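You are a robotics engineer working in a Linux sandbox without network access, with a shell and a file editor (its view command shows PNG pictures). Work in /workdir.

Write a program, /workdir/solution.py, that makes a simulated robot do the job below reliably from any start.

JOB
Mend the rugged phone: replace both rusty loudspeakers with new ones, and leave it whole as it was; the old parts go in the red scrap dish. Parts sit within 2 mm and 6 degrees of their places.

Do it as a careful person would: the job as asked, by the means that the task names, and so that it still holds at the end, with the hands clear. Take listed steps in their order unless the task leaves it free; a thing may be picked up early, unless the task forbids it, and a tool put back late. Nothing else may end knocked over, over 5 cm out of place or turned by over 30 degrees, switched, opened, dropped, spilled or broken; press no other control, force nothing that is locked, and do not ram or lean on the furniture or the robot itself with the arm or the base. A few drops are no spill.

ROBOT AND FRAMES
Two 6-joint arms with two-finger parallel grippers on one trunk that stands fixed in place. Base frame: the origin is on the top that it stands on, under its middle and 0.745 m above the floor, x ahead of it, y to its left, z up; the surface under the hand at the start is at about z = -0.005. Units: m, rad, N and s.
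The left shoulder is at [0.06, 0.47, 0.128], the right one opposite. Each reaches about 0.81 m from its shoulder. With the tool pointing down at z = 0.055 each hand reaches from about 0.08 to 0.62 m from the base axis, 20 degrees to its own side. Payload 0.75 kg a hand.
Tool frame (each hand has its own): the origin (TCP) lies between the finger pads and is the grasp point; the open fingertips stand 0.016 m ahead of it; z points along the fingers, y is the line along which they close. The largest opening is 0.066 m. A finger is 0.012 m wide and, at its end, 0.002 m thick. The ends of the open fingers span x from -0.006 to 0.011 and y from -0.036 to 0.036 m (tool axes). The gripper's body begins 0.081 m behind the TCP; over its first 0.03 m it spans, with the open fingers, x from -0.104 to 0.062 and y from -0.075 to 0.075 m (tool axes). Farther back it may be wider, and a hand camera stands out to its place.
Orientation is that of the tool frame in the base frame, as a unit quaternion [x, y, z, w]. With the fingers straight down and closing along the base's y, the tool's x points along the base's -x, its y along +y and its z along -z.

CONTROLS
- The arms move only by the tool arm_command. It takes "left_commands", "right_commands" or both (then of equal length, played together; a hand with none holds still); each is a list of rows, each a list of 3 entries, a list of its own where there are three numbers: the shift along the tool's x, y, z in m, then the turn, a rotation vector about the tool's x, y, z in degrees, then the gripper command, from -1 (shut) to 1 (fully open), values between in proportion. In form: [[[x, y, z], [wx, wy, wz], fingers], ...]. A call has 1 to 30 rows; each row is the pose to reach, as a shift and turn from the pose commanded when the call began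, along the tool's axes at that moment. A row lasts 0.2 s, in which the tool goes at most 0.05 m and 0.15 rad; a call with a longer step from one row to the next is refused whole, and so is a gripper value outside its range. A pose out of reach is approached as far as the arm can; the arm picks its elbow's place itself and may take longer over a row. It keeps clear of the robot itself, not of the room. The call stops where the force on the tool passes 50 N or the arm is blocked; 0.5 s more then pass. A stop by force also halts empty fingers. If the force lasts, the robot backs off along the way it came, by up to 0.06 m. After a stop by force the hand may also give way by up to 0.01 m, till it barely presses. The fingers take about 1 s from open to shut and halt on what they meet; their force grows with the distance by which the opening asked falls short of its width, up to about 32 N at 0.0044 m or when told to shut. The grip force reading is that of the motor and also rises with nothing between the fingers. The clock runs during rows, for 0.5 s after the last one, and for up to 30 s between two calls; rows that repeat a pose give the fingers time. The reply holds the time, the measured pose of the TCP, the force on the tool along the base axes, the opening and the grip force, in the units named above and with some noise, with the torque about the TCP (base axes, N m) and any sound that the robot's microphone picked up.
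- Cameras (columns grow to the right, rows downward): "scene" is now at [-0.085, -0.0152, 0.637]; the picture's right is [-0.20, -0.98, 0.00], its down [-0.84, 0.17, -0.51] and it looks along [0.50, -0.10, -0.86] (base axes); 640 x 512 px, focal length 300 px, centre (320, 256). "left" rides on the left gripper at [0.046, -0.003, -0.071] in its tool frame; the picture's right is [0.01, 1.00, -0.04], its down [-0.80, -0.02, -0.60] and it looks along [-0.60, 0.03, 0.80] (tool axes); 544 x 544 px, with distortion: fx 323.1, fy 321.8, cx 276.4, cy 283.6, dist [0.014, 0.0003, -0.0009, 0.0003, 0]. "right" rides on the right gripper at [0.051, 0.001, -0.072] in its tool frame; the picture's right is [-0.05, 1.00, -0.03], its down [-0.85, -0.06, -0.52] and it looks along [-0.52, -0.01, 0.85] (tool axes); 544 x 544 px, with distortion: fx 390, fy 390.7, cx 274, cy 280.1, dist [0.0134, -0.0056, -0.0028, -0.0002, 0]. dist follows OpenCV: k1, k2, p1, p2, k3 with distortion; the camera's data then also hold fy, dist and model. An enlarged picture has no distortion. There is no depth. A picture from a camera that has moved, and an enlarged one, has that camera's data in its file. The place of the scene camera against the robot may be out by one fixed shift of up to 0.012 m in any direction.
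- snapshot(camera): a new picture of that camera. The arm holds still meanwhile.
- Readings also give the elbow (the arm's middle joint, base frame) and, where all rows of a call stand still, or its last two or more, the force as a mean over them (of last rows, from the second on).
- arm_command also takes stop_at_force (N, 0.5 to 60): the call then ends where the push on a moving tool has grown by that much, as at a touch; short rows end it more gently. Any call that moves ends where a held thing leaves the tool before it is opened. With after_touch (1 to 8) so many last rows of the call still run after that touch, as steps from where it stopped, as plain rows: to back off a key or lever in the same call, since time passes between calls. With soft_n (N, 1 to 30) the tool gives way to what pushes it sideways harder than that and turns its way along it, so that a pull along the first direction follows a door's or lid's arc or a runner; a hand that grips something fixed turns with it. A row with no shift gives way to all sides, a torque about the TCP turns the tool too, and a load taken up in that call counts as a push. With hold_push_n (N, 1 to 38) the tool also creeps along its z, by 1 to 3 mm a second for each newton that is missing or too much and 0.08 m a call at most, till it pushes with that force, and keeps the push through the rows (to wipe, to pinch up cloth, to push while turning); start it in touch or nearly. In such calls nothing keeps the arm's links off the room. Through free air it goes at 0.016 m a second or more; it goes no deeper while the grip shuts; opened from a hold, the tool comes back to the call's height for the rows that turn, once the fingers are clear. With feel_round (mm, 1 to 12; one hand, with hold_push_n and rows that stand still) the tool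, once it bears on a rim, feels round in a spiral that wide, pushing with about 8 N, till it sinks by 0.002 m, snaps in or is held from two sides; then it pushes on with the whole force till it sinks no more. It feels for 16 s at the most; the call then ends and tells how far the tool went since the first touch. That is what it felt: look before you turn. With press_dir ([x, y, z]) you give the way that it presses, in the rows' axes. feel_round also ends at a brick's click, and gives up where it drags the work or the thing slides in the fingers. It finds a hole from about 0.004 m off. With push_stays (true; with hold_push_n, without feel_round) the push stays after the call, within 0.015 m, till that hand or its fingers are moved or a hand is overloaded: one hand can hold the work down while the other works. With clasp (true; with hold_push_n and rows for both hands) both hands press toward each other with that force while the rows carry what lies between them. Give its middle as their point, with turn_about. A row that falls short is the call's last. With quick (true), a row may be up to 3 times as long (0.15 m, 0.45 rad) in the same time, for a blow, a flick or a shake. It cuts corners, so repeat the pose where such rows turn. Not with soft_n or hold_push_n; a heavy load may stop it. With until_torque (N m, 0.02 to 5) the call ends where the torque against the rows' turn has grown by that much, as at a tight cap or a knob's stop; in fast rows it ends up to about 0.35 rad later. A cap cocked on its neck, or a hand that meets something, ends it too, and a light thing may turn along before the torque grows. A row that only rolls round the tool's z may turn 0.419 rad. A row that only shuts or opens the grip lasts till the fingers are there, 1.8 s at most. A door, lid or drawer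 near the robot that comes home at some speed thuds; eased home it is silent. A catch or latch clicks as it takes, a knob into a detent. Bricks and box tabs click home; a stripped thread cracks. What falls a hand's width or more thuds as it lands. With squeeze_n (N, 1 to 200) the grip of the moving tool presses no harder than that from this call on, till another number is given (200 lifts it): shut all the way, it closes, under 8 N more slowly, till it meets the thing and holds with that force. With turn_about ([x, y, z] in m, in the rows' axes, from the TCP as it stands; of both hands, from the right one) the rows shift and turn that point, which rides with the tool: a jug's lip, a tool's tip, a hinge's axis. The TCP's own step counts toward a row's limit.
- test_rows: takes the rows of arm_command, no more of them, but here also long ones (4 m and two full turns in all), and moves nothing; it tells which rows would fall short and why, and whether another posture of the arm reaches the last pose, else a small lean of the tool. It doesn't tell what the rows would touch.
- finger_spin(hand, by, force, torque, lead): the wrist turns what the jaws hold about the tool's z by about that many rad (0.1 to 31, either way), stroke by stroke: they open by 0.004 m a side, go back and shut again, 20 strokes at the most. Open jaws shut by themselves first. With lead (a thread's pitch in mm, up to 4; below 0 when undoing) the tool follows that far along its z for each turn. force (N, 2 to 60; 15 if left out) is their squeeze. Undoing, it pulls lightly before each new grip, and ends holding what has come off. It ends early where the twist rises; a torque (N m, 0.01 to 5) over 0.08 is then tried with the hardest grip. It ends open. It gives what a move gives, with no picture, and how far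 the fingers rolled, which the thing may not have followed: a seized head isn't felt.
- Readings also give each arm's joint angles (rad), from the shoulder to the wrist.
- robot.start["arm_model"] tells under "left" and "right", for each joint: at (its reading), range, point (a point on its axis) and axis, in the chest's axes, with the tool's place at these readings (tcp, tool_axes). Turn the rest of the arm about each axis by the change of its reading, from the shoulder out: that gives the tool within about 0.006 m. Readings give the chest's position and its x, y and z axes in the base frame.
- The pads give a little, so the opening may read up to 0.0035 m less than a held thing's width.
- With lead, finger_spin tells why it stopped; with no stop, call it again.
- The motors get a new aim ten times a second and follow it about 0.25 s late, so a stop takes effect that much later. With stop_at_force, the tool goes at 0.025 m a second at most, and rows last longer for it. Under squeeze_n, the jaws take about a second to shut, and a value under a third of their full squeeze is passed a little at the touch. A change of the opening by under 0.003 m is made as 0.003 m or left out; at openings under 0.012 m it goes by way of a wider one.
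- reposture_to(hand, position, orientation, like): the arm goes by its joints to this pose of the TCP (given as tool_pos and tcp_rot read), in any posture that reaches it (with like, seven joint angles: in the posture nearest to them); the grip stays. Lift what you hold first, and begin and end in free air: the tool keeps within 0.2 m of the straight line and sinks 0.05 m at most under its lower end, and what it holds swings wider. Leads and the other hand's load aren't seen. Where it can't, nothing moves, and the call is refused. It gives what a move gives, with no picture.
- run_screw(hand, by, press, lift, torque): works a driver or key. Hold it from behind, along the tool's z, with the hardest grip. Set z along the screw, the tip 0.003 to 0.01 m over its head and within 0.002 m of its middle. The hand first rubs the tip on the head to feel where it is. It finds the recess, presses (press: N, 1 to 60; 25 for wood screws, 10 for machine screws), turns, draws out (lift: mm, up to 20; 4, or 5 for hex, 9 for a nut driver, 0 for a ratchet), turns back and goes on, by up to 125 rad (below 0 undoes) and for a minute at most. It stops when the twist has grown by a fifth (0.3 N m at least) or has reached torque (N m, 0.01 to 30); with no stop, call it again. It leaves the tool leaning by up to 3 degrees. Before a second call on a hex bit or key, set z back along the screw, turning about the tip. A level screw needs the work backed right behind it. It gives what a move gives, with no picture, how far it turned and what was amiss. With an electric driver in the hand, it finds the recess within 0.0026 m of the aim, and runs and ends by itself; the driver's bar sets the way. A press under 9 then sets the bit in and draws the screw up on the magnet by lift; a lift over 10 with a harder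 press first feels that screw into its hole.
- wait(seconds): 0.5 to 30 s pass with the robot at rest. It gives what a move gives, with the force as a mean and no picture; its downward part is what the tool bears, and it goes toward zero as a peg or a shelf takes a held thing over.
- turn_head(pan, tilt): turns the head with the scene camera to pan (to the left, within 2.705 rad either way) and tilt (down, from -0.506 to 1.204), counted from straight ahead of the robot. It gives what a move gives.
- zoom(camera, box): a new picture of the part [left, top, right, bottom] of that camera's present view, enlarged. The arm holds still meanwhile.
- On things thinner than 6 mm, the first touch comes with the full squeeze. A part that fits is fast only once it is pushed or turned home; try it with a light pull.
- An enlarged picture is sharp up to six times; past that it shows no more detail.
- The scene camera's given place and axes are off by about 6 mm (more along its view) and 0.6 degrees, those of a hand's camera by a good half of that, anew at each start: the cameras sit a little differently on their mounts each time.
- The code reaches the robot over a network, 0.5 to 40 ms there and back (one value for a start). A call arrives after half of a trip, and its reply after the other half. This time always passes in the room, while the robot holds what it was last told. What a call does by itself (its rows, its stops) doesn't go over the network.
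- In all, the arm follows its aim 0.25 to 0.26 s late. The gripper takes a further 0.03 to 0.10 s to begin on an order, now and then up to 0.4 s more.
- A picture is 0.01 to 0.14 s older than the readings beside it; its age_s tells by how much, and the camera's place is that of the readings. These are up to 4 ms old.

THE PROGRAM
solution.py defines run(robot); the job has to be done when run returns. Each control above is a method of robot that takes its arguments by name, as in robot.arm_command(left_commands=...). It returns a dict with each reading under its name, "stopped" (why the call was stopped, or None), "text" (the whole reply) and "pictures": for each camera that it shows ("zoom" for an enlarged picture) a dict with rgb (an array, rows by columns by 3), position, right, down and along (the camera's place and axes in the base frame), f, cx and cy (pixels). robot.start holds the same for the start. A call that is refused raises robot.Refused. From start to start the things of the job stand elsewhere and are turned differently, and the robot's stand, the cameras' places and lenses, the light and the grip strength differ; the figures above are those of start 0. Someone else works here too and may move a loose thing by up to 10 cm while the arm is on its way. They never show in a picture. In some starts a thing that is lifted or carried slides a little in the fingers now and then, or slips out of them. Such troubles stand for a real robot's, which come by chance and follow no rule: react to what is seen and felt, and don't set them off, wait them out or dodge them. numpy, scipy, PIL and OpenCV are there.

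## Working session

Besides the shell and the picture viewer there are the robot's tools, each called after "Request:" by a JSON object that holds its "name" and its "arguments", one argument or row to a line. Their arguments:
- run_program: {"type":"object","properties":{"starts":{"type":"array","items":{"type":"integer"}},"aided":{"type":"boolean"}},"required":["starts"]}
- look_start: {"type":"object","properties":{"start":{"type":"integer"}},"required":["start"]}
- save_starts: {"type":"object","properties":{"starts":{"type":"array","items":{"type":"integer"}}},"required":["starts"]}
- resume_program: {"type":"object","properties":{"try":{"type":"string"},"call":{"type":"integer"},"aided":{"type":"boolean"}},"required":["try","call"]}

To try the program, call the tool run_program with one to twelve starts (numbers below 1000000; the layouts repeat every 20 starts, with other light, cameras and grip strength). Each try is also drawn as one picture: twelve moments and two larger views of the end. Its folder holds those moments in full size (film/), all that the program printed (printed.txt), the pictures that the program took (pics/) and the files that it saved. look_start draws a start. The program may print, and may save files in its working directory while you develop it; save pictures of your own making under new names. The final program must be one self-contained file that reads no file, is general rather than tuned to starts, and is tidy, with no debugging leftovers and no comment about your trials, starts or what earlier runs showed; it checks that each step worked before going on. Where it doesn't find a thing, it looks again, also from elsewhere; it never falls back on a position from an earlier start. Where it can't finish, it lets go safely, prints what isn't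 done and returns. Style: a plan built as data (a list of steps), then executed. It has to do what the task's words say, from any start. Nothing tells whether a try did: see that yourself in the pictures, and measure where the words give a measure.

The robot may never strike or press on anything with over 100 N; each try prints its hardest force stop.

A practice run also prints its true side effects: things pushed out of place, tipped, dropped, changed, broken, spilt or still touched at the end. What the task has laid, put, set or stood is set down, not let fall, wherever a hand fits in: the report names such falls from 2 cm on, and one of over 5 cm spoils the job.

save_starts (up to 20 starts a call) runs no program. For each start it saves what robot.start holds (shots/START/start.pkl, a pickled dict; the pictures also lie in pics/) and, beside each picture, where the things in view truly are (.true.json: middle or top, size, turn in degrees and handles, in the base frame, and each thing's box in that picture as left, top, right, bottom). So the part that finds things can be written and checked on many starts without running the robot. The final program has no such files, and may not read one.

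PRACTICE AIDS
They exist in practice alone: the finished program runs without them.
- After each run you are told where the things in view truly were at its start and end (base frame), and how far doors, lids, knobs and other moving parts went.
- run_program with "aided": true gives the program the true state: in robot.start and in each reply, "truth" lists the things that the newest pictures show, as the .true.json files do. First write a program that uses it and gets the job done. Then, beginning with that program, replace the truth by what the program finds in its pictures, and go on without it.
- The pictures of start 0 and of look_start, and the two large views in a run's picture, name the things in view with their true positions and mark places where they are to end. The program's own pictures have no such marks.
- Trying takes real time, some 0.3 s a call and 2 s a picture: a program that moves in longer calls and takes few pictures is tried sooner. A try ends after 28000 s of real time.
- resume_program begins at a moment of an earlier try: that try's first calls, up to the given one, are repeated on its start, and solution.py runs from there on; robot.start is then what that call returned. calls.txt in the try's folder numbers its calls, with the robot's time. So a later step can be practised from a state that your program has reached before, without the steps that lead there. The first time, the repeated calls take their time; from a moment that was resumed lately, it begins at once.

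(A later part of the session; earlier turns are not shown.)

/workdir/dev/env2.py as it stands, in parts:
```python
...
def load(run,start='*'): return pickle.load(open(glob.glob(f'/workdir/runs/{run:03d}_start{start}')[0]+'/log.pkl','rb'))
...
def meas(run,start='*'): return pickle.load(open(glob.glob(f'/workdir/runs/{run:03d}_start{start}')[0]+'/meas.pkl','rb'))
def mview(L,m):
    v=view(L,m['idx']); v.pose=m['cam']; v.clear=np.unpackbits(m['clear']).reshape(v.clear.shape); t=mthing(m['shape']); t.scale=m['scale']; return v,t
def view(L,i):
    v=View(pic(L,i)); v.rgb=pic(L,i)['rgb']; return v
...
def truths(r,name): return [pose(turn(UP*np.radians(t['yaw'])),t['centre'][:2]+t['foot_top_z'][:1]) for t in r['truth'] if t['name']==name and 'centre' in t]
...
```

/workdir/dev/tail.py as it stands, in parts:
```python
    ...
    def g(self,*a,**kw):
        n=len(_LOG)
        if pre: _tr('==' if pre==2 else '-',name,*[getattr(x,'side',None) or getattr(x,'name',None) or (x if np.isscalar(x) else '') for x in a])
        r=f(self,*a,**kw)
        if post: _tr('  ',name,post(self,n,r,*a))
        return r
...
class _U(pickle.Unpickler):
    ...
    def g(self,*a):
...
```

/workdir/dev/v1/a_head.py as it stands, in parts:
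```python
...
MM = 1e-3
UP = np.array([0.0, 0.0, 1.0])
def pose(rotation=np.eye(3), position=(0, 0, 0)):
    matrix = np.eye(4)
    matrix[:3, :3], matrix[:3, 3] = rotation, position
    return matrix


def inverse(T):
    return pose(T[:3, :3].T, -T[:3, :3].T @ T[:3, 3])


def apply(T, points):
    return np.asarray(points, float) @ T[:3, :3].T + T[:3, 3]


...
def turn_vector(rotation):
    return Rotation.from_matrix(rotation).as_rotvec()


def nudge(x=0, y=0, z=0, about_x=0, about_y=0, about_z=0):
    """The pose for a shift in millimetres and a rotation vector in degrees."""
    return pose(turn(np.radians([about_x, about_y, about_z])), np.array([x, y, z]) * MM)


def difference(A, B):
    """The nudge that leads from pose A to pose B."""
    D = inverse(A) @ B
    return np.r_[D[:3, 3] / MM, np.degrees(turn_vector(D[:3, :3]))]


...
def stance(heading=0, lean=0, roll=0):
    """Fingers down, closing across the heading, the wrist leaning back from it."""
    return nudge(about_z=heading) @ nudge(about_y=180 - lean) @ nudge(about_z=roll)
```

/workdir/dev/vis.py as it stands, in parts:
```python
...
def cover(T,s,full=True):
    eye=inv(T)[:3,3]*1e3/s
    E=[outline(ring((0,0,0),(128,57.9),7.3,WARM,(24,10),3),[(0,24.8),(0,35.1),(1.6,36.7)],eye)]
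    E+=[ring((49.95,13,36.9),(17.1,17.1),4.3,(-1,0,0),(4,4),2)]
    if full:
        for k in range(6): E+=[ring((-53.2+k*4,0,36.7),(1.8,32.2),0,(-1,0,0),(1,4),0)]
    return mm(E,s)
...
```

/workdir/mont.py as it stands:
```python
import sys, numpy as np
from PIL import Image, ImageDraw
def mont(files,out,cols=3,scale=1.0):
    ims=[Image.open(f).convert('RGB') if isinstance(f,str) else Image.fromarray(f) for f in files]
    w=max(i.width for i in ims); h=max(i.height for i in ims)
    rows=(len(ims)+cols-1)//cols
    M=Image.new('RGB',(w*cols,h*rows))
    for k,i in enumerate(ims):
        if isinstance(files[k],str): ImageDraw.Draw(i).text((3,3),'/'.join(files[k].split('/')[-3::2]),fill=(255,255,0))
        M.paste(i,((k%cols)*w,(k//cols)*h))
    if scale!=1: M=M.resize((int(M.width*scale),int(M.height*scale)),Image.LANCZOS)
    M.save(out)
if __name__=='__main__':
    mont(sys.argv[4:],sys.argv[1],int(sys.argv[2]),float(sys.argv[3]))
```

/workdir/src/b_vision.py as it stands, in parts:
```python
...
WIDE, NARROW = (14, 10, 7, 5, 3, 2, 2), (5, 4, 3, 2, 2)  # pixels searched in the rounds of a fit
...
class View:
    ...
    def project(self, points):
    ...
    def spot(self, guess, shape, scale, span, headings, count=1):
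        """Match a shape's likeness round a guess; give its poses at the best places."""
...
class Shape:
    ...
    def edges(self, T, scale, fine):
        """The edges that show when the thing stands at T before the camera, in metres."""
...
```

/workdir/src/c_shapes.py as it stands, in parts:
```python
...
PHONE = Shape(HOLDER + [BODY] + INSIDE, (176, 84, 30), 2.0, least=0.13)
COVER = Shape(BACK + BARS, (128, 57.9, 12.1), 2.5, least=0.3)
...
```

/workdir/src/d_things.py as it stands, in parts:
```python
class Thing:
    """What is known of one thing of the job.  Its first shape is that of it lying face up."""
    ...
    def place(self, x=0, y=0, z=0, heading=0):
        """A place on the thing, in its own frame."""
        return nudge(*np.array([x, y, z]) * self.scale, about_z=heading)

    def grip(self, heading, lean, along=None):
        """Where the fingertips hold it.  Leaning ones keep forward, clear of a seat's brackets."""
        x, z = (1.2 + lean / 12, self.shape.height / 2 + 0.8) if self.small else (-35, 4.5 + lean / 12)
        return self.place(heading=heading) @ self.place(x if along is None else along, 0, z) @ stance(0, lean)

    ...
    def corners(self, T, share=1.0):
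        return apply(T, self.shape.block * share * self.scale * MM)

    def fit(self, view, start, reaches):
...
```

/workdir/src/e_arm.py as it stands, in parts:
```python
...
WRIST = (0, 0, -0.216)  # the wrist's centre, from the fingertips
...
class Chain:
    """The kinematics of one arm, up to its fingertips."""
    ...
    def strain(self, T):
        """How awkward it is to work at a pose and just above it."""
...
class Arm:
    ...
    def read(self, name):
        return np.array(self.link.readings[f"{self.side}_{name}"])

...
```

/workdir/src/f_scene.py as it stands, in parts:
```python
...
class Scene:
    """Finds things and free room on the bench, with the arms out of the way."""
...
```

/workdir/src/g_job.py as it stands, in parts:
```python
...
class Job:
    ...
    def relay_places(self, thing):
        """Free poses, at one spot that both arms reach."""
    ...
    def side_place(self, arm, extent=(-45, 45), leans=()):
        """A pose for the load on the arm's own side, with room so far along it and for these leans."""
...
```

View /workdir/tmp/a.png

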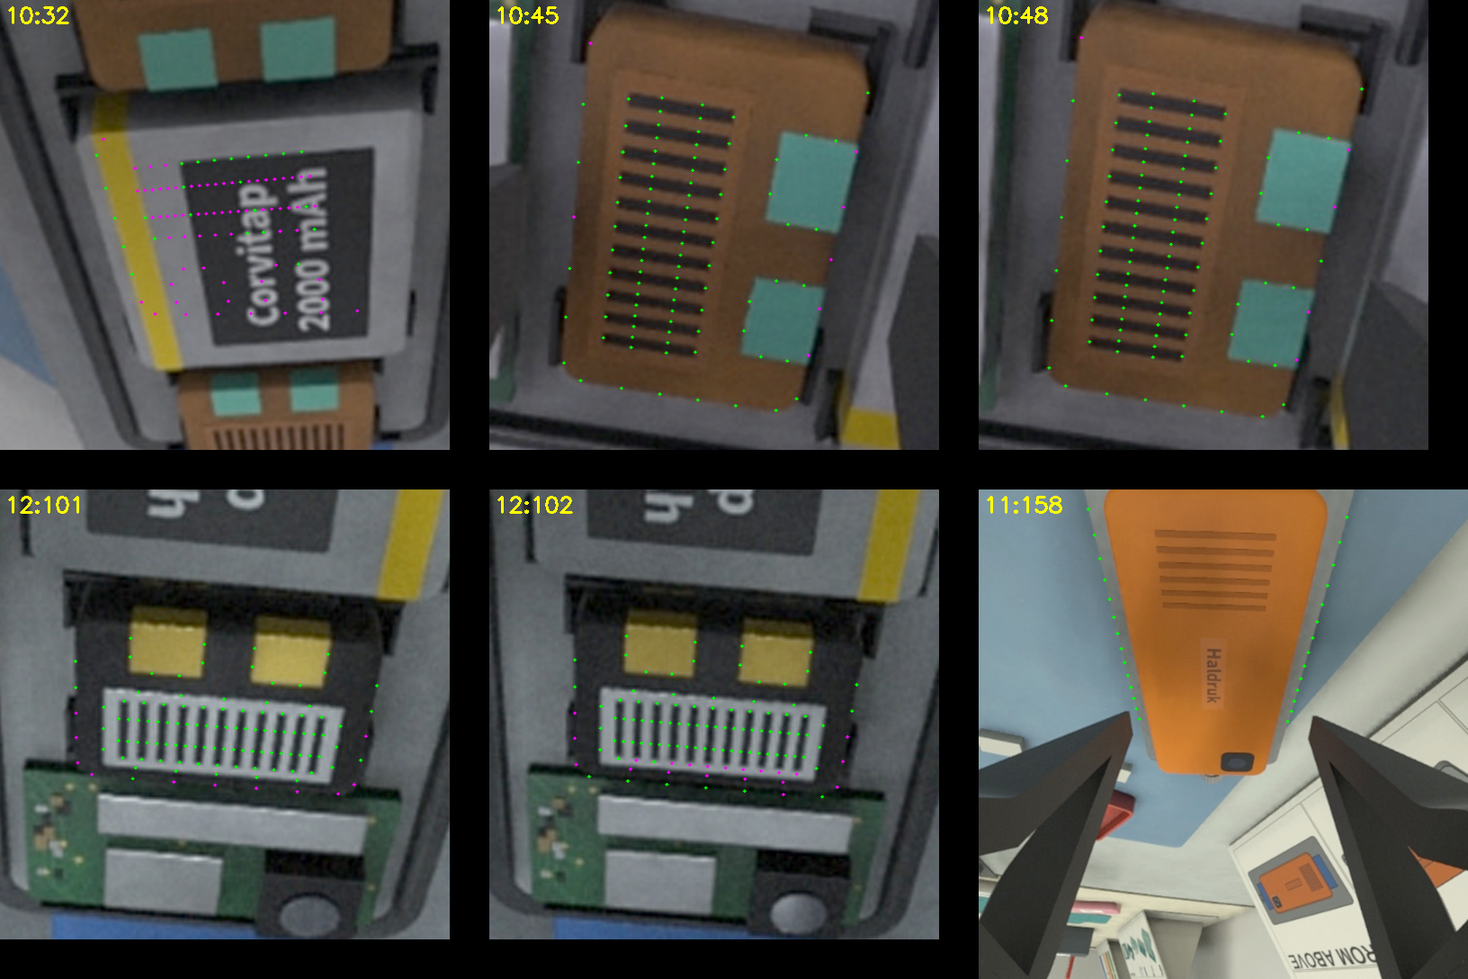

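```bash
cd /workdir && cat > tmp/rooms.py <<'E'
exec(open('/workdir/dev/env2.py').read())
import io,types
class U(pickle.Unpickler):
    def persistent_load(self,k): return globals().get(k)
def state(run,st,name,n=0):
    S=pickle.load(open(f'runs/{run:03d}_start{st}/states.pkl','rb'))
    ks=[k for k in S if k!='start' and S[k][0][0]==name]; k=ks[n]
    return k,U(io.BytesIO(S[k][1])).load()
if __name__=='__main__':
  ims=[]
  for run,st in [(34,1),(34,3),(34,4),(34,5)]+[(35,k) for k in range(6,13)]:
    k,job=state(run,st,'open_phone'); L=load(run,st)
    i=[i for i in range(k,len(L)) if L[i][0]=='snapshot' and L[i][1]['camera']=='scene'][0]
    job.scene.overview=v=view(L,i); arm=job.arms[0]; arm.load=job.cover; arm.grip=job.cover.grip(0,24,5)
    room=job.room(job.cover); t=time.time(); T=job.side_place(arm); t=time.time()-t
    plan,_=v.plan(inverse(v.pose)@Scene.MIDDLE,(110,200),2.5e-3)
    x,y=np.meshgrid(np.arange(-110,111)*2.5e-3,np.arange(-200,201)*2.5e-3); P=apply(Scene.MIDDLE,np.stack([x,y,0*x],-1)).reshape(-1,3)
    r=room(P).reshape(x.shape); im=plan.astype(np.uint8); im[r==0]=im[r==0]//2+np.uint8([100,0,0])
    c=(apply(inverse(Scene.MIDDLE),job.cover.corners(T))[:,:2]/2.5e-3+(110,200)).astype(np.int32); cv2.polylines(im,[cv2.convexHull(c)],True,(0,255,0))
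    R=job.relay_places(job.new[0])[0]; cv2.circle(im,tuple((apply(inverse(Scene.MIDDLE),R[:3,3])[:2]/2.5e-3+(110,200)).astype(int).tolist()),8,(255,255,0))
    print(st,T[:2,3],np.degrees(turn_vector(T[:3,:3]))[2].round(),room(apply(T,np.outer(np.linspace(-35,35,9),(MM,0,0)))).min(),arm.chain.strain(T@arm.grip),'relay',R[:2,3],room(R[:3,3]),t)
    ims.append(np.ascontiguousarray(im.transpose(1,0,2)[::-1,::-1]))
  mont(ims,'tmp/a.png',3,1.2)
E
python3 tmp/rooms.py; grep -h -m1 -A0 "left COVER\|right COVER" runs/03[45]*/trace.txt; for f in runs/03[45]*/trace.txt; do grep -m1 "m[0-9]* right" $f; done
```

```text
1 [0.33 0.21] -100.0 47.5 0.583897464333637 relay [ 0.25 -0.03] 47.5 0.23702430725097656
3 [0.21 0.28] -120.0 54.43024 0.8286705151940972 relay [0.19 0.01] 41.945744 0.24012088775634766
4 [0.32 0.28] 40.0 32.953495 0.9270540792456068 relay [ 0.21 -0.01] 50.984497 0.2387399673461914
5 [0.33 0.35] 20.0 52.44574 0.5075914953671563 relay [ 0.2  -0.07] 47.95349 0.24670124053955078
6 [0.26 0.42] -80.0 66.476746 0.9102716233443467 relay [0.26 0.02] 51.968994 0.23428726196289062
7 [0.32 0.23] 40.0 57.461243 1.0337117449657884 relay [ 0.23 -0.06] 50.0 0.24356985092163086
8 [0.33 0.35] 20.0 59.92249 0.508136704483068 relay [ 0.22 -0.04] 50.49225 0.24233722686767578
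9 [0.24 0.44] -80.0 54.961243 1.0427520744115162 relay [ 0.2  -0.01] 46.95349 0.2359602451324463
10 [0.27 0.26] -100.0 41.945744 0.5977896530833531 relay [ 0.29 -0.01] 48.937992 0.2364661693572998
11 [0.26 0.42] -80.0 56.968994 0.909190402476905 relay [ 0.26 -0.06] 49.468994 0.24042582511901855
12 [0.33 0.35] 20.0 60.0 0.5076994116268184 relay [ 0.21 -0.04] 40.0 0.23070836067199707
19     m21 right COVER 1.0 [  0.9 -14.4  -3.4  -3.5   0.3  -2.9]
--
19     m9 right COVER 1.0 [-7.   3.7 -9.5  1.4 -1.4 -0.1]
--
18     m9 left COVER 1.0 [  8.5 -17.1  -9.4   0.3   2.1   0.5]
--
18     m9 right COVER 1.0 [  6.7   2.  -13.3   0.6  -2.6   2.8]
--
19     m21 left COVER 0.97 [  3.9 -12.9 -15.4   0.7   2.7  -2.7]
--
20     m25 left COVER 1.0 [  2.1 -16.2 -10.3   0.2   1.3  -0.7]
--
18     m9 right COVER 1.0 [ -1.   -3.6 -11.1  -2.1  -0.2  -3.6]
--
19     m9 left COVER 1.0 [ 10.5 -10.2 -10.3   1.8   0.3  -2.8]
--
19     m21 left COVER 0.94 [ 4.4  6.9 -8.5  1.5 -0.3 -2.7]
--
18     m9 left COVER 1.0 [ -5.2 -10.2  -3.6  -0.2  -0.1   0.6]
--
18     m9 right COVER 1.0 [ -4.6 -14.3 -13.1   0.1   0.8  -3.7]
19     m21 right COVER 1.0 [  0.9 -14.4  -3.4  -3.5   0.3  -2.9]
19     m9 right COVER 1.0 [-7.   3.7 -9.5  1.4 -1.4 -0.1]
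58     m20 right RUSTY 0.9 [-12.6  13.1  -5.4  -0.5  -0.1   0.6]
18     m9 right COVER 1.0 [  6.7   2.  -13.3   0.6  -2.6   2.8]
53     m32 right RUSTY 0.28 [  5.5   4.5   2.8  24.8 -19.9   8.8]
39     m29 right COVER 0.77 [  0.4 -18.1 -16.   -0.5  -1.9  -1. ]
18     m9 right COVER 1.0 [ -1.   -3.6 -11.1  -2.1  -0.2  -3.6]
60     m32 right RUSTY 0.95 [ 4.  -3.6 -7.5 -1.7 -1.8  0.1]
37     m13 right COVER 0.8 [  2.2 -10.7 -15.9   0.8  -2.3   3.2]
18     m9 right COVER 1.0 [ -4.6 -14.3 -13.1   0.1   0.8  -3.7]
```

View /workdir/tmp/a.png

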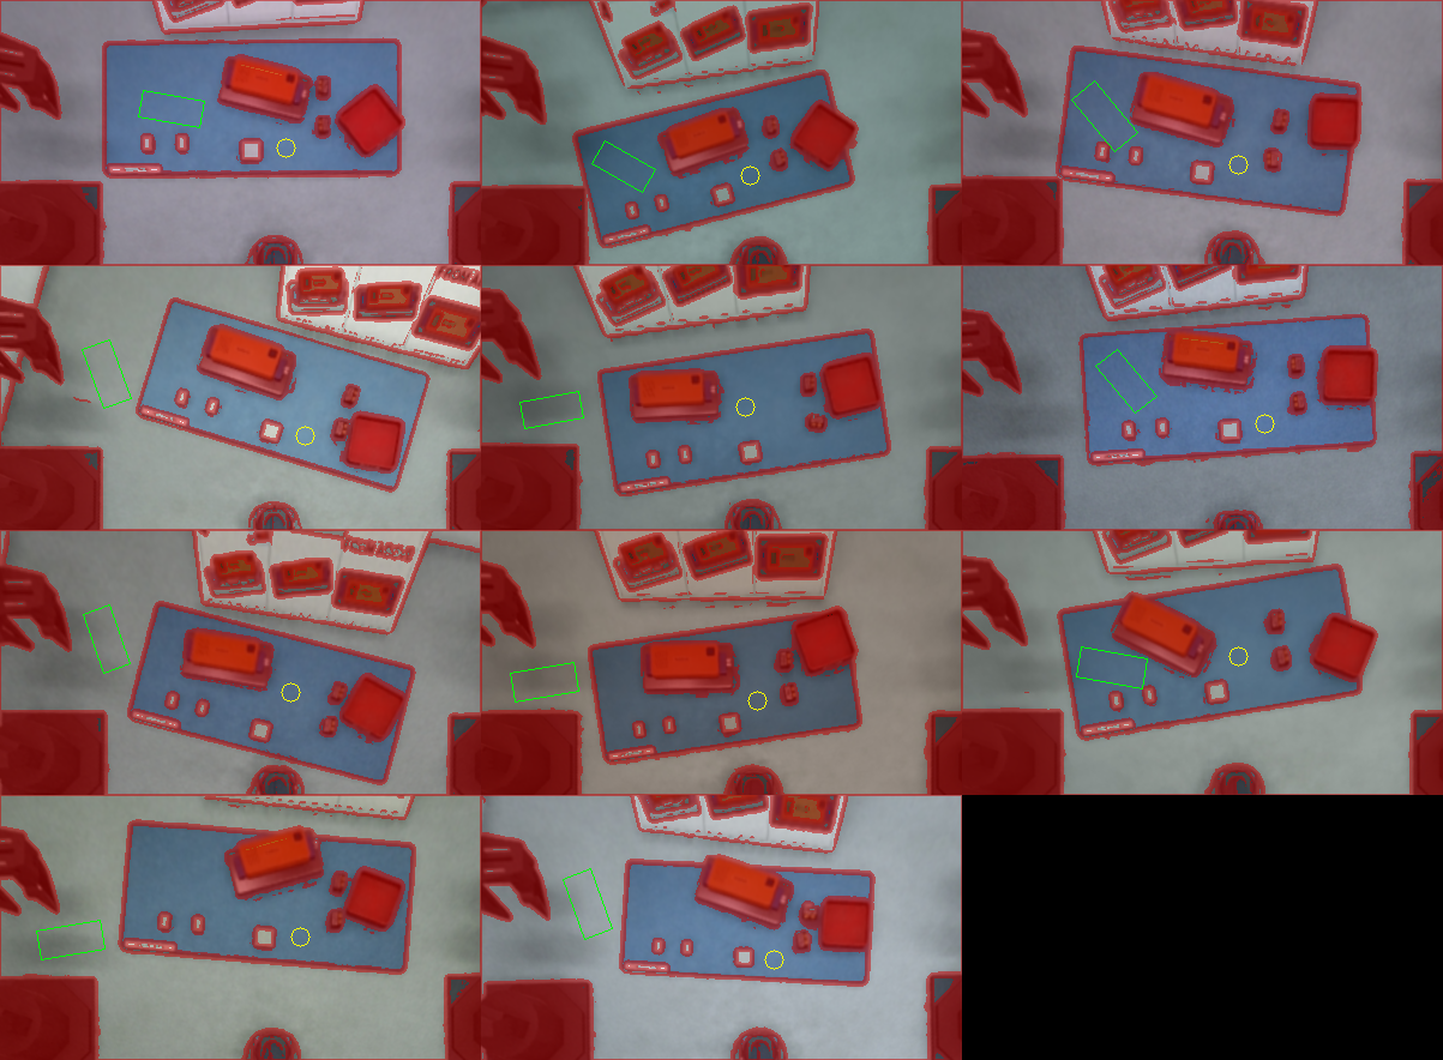

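```bash
cd /workdir && cat > tmp/sp.py <<'E'
exec(open('/workdir/dev/env2.py').read())
L=load(35,10); M=meas(35,10); ims=[]
for k in (32,37,53):
    m=M[k]; v,t=mview(L,m); g=inverse(v.pose)@m['guess']; im=v.rgb.copy()
    cv2.circle(im,tuple(v.project(g[:3,3]).astype(int).tolist()),4,(255,0,0),2)
    for shift in (0,-.01,.01):
        p=g[:3,3]*(1+shift/np.linalg.norm(g[:3,3]))
        for j,T in enumerate(v.spot(pose(g[:3,:3],p),t.shape,t.scale,.035,range(-16,17,4),3)):
            f=t.fit(v,T,WIDE); print(k,shift,j,difference(g,T),f[1].round(2),difference(g,f[0]))
            cv2.putText(im,str(j),tuple(v.project(T[:3,3]).astype(int).tolist()),0,.5,(255,255,0),1)
    ims.append(im)
mont(ims,'tmp/a.png',3,.9)
E
python3 tmp/sp.py
```

```text
32 0 0 [-11.12  16.05  -0.     0.    -0.   -16.  ] 0.22 [-6.91 13.89 -5.93 -1.97 -8.5  -6.06]
32 0 1 [-12.07  -7.75   0.     0.     0.    16.  ] 0.25 [-40.89   4.46  41.4    3.18  -0.09  -2.05]
32 0 2 [-12.06   3.08  -0.     0.    -0.    -8.  ] 0.27 [-9.19  3.4  -4.21 -4.42 -6.63 -6.9 ]
32 -0.01 0 [-37.6  -36.06   8.17   0.    -0.     4.  ] 0.0 [-37.6  -36.06   8.17   0.    -0.     4.  ]
32 -0.01 1 [-14.9   14.38   8.17   0.    -0.    -8.  ] 0.14 [-20.33  14.46  12.85  -1.58  -4.84  -3.82]
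32 -0.01 2 [ 35.01  27.06   8.17   0.    -0.   -12.  ] 0.26 [ 45.4   27.05  -1.36 -11.34   7.5  -22.68]
32 0.01 0 [ -5.01  16.77  -8.17   0.    -0.   -16.  ] 0.18 [  0.88  16.11 -17.86   0.03  -3.19  -5.14]
32 0.01 1 [-5.96 -9.68 -8.17  0.    0.   16.  ] 0.19 [ -6.86 -10.5  -11.63  11.13  10.38   4.32]
32 0.01 2 [-7.88  1.72 -8.17 -0.   -0.   -4.  ] 0.27 [-8.93  3.54 -4.51 -3.44 -6.98 -6.25]
37 0 0 [-11.12  16.05   0.     0.     0.   -16.  ] 0.15 [-17.1   14.8    8.51   1.08  -4.83  -4.52]
37 0 1 [-12.07  -7.75   0.    -0.     0.    16.  ] 0.21 [-9.05 -4.16 -5.26  8.5  -6.32  1.13]
37 0 2 [-13.42   3.27  -0.     0.    -0.    -8.  ] 0.27 [-10.36   3.59  -2.52  -2.29  -5.05  -5.73]
37 -0.01 0 [-16.99  13.86   8.12   0.    -0.   -12.  ] 0.16 [-21.85  12.86  14.76  -1.74  -5.13  -4.08]
37 -0.01 1 [ 34.91  26.71   8.12   0.    -0.   -12.  ] 0.22 [ 38.74  26.43   3.34  -2.34   5.02 -12.4 ]
37 -0.01 2 [-17.34  -4.48   8.12  -0.     0.    16.  ] 0.14 [-18.65  -4.52   7.42  12.16  -4.29  -0.24]
37 0.01 0 [ -4.91  17.12  -8.12   0.     0.   -16.  ] 0.2 [ -3.19  15.75 -12.11   2.5    0.43  -3.31]
37 0.01 1 [-6.18 -9.83 -8.12  0.    0.   12.  ] 0.23 [ -6.64  -9.31 -10.65   4.6    3.3   -1.21]
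37 0.01 2 [ 37.69   4.21  -8.12   0.    -0.   -12.  ] 0.41 [ 39.26   3.41 -10.25   2.36  -2.05  -5.17]
53 0 0 [-22.94   4.61  -0.    -0.    -0.    -8.  ] 0.91 [-18.7    4.29  -6.41   4.07   1.31  -2.19]
53 0 1 [-11.5   14.73   0.    -0.    -0.   -16.  ] 0.21 [-11.17  12.7   -1.03  -5.93  -3.04  -8.8 ]
53 0 2 [-12.87  -5.55   0.     0.     0.    12.  ] 0.16 [-15.36  -8.4    0.66   9.5   20.94   8.15]
53 -0.01 0 [-17.94  14.12   7.92  -0.    -0.   -16.  ] 0.2 [-15.56  12.19   4.21   0.82   1.61  -4.88]
53 -0.01 1 [ 34.68  27.16   7.92  -0.    -0.   -12.  ] 0.25 [31.65 29.51  7.89  1.37 11.32 -3.9 ]
53 -0.01 2 [-18.4   -0.16   7.92   0.    -0.     4.  ] 0.21 [-25.45   1.16  17.11   2.69  -7.86  -4.13]
53 0.01 0 [-17.05   3.67  -7.92  -0.    -0.    -4.  ] 0.91 [-18.68   4.28  -6.44   4.07   1.23  -2.17]
53 0.01 1 [ -5.86  15.88  -7.92  -0.    -0.   -12.  ] 0.19 [  2.58  15.49 -18.67   2.89  -5.65  -3.51]
53 0.01 2 [ -6.95 -10.15  -7.92   0.     0.    16.  ] 0.12 [ -3.43 -13.52 -10.77  -1.93  12.67  26.21]
```

View /workdir/tmp/a.png

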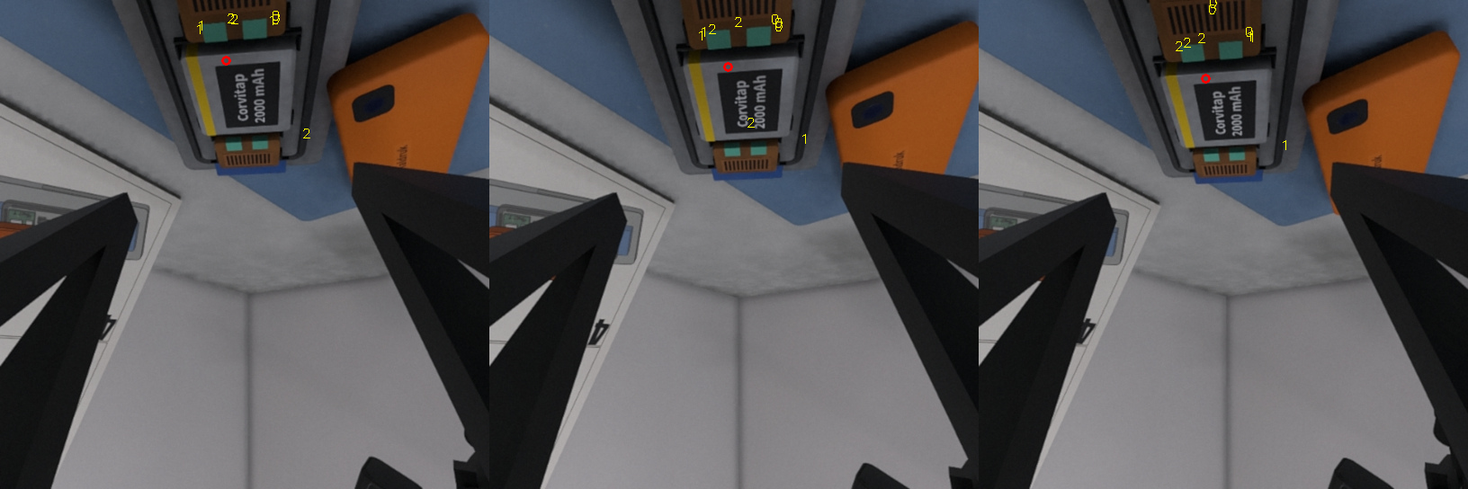

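```bash
cd /workdir && cp -r src dev/v2 && cat > tmp/pin2.py <<'E'
exec(open('/workdir/dev/env2.py').read())
for n in (0,3,6,11,13,17):
    s=pickle.load(open(f'shots/{n}/start.pkl','rb'))
    tr=json.load(open(glob.glob(f'shots/{n}/pics/*scene.true.json')[0]))
    tr=tr if isinstance(tr,list) else tr['things']
    C=truths({'truth':tr},'phone back cover')[0]; cover=Thing('c',COVER)
    ch=[Chain(s['arm_model'][k],s['chest position']) for k in ('left','right')]
    for lean in (30,38,45):
      row=[]
      for sw in (-25,0,25):
        for roll in (-45,45):
            T=C@cover.place(heading=180)@cover.place(-71,0,-1.5)@stance(sw,lean,roll+sw); row.append(ch[1].strain(T))
            if sw==0: row.append(np.linalg.norm(apply(T,WRIST)-ch[1].shoulder+.04*UP))
      print(n,lean,np.round(row,2))
for sw in (-25,0,25): print(stance(sw,30,-45+sw)[:3,0])
E
python3 tmp/pin2.py; cat dev/redo.py; python3 - <<'E'
exec(open('/workdir/dev/env2.py').read())
T=inverse(nudge(-90,0,120)@stance(0,35))
print([len(r) for r in PHONE.rims], len(PHONE.edges(T,1,True)))
E
```

```text
0 30 [0.68 0.78 0.69 0.43 0.76 0.43 0.7  0.72]
0 38 [inf inf inf 0.4 inf 0.4 inf inf]
0 45 [ inf  inf  inf 0.37  inf 0.37  inf  inf]
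3 30 [1.2  0.67 1.35 0.5  0.67 0.5  1.38 0.67]
3 38 [ inf  inf 1.89 0.48 1.06 0.48 1.91 1.06]
3 45 [ inf  inf  inf 0.47  inf 0.47 2.47 1.46]
6 30 [0.85 0.67 0.94 0.52 0.67 0.52 0.99 0.69]
6 38 [ inf  inf 1.39 0.49 1.06 0.49 1.43 1.06]
6 45 [ inf  inf  inf 0.47  inf 0.47 1.91 1.46]
11 30 [1.78 0.67 1.99 0.5  0.67 0.5  1.97 0.67]
11 38 [ inf  inf 2.65 0.49 1.06 0.49 2.58 1.06]
11 45 [ inf  inf 3.34 0.48 1.47 0.48 3.22 1.47]
13 30 [2.1  0.78  inf 0.59  inf 0.59  inf  inf]
13 38 [2.55 1.06  inf 0.58  inf 0.58  inf  inf]
13 45 [3.12 1.47 5.56 0.57 3.49 0.57  inf  inf]
17 30 [1.2  0.67 1.37 0.47 0.67 0.47 1.4  0.67]
17 38 [ inf  inf 1.91 0.45 1.06 0.45 1.94 1.06]
17 45 [ inf  inf  inf 0.44  inf 0.44 2.51 1.46]
[-0.67 -0.73 -0.17]
[-0.61 -0.71 -0.35]
[-0.59 -0.65 -0.47]
# redo.py RUN START [m..] : redo logged measurements with the present source
exec(open('/workdir/dev/env2.py').read())
run,st=int(sys.argv[1]),sys.argv[2]; L=load(run,st); M=meas(run,st); tot=0
for k in map(int,sys.argv[3:]) if sys.argv[3:] else range(len(M)):
    m=M[k]
    if m['shape']=='SHUT_PHONE': continue
    v,t=mview(L,m); t0=time.time(); T,q=t.measure(v,m['guess'],m['span'],*m['a'][:1],**{k:v for k,v in m['kw'].items() if k!='doubt'}); tot+=time.time()-t0
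    d=difference(m['T'],T)
    if sys.argv[3:] or (q>.6)!=(m['q']>.6) or (q>.6 and abs(d).max()>1.5) or .45<q<.75: print(k,L[m['idx']][1].get('camera'),m['shape'],f"{m['q']:.2f} -> {q:.2f}",d.round(1),f'{time.time()-t0:.1f}s')
print(len(M),'total %.0f s'%tot)
[74, 22, 22, 12, 56, 56, 26, 16, 12, 12, 22, 22, 28, 16, 22] 200
```

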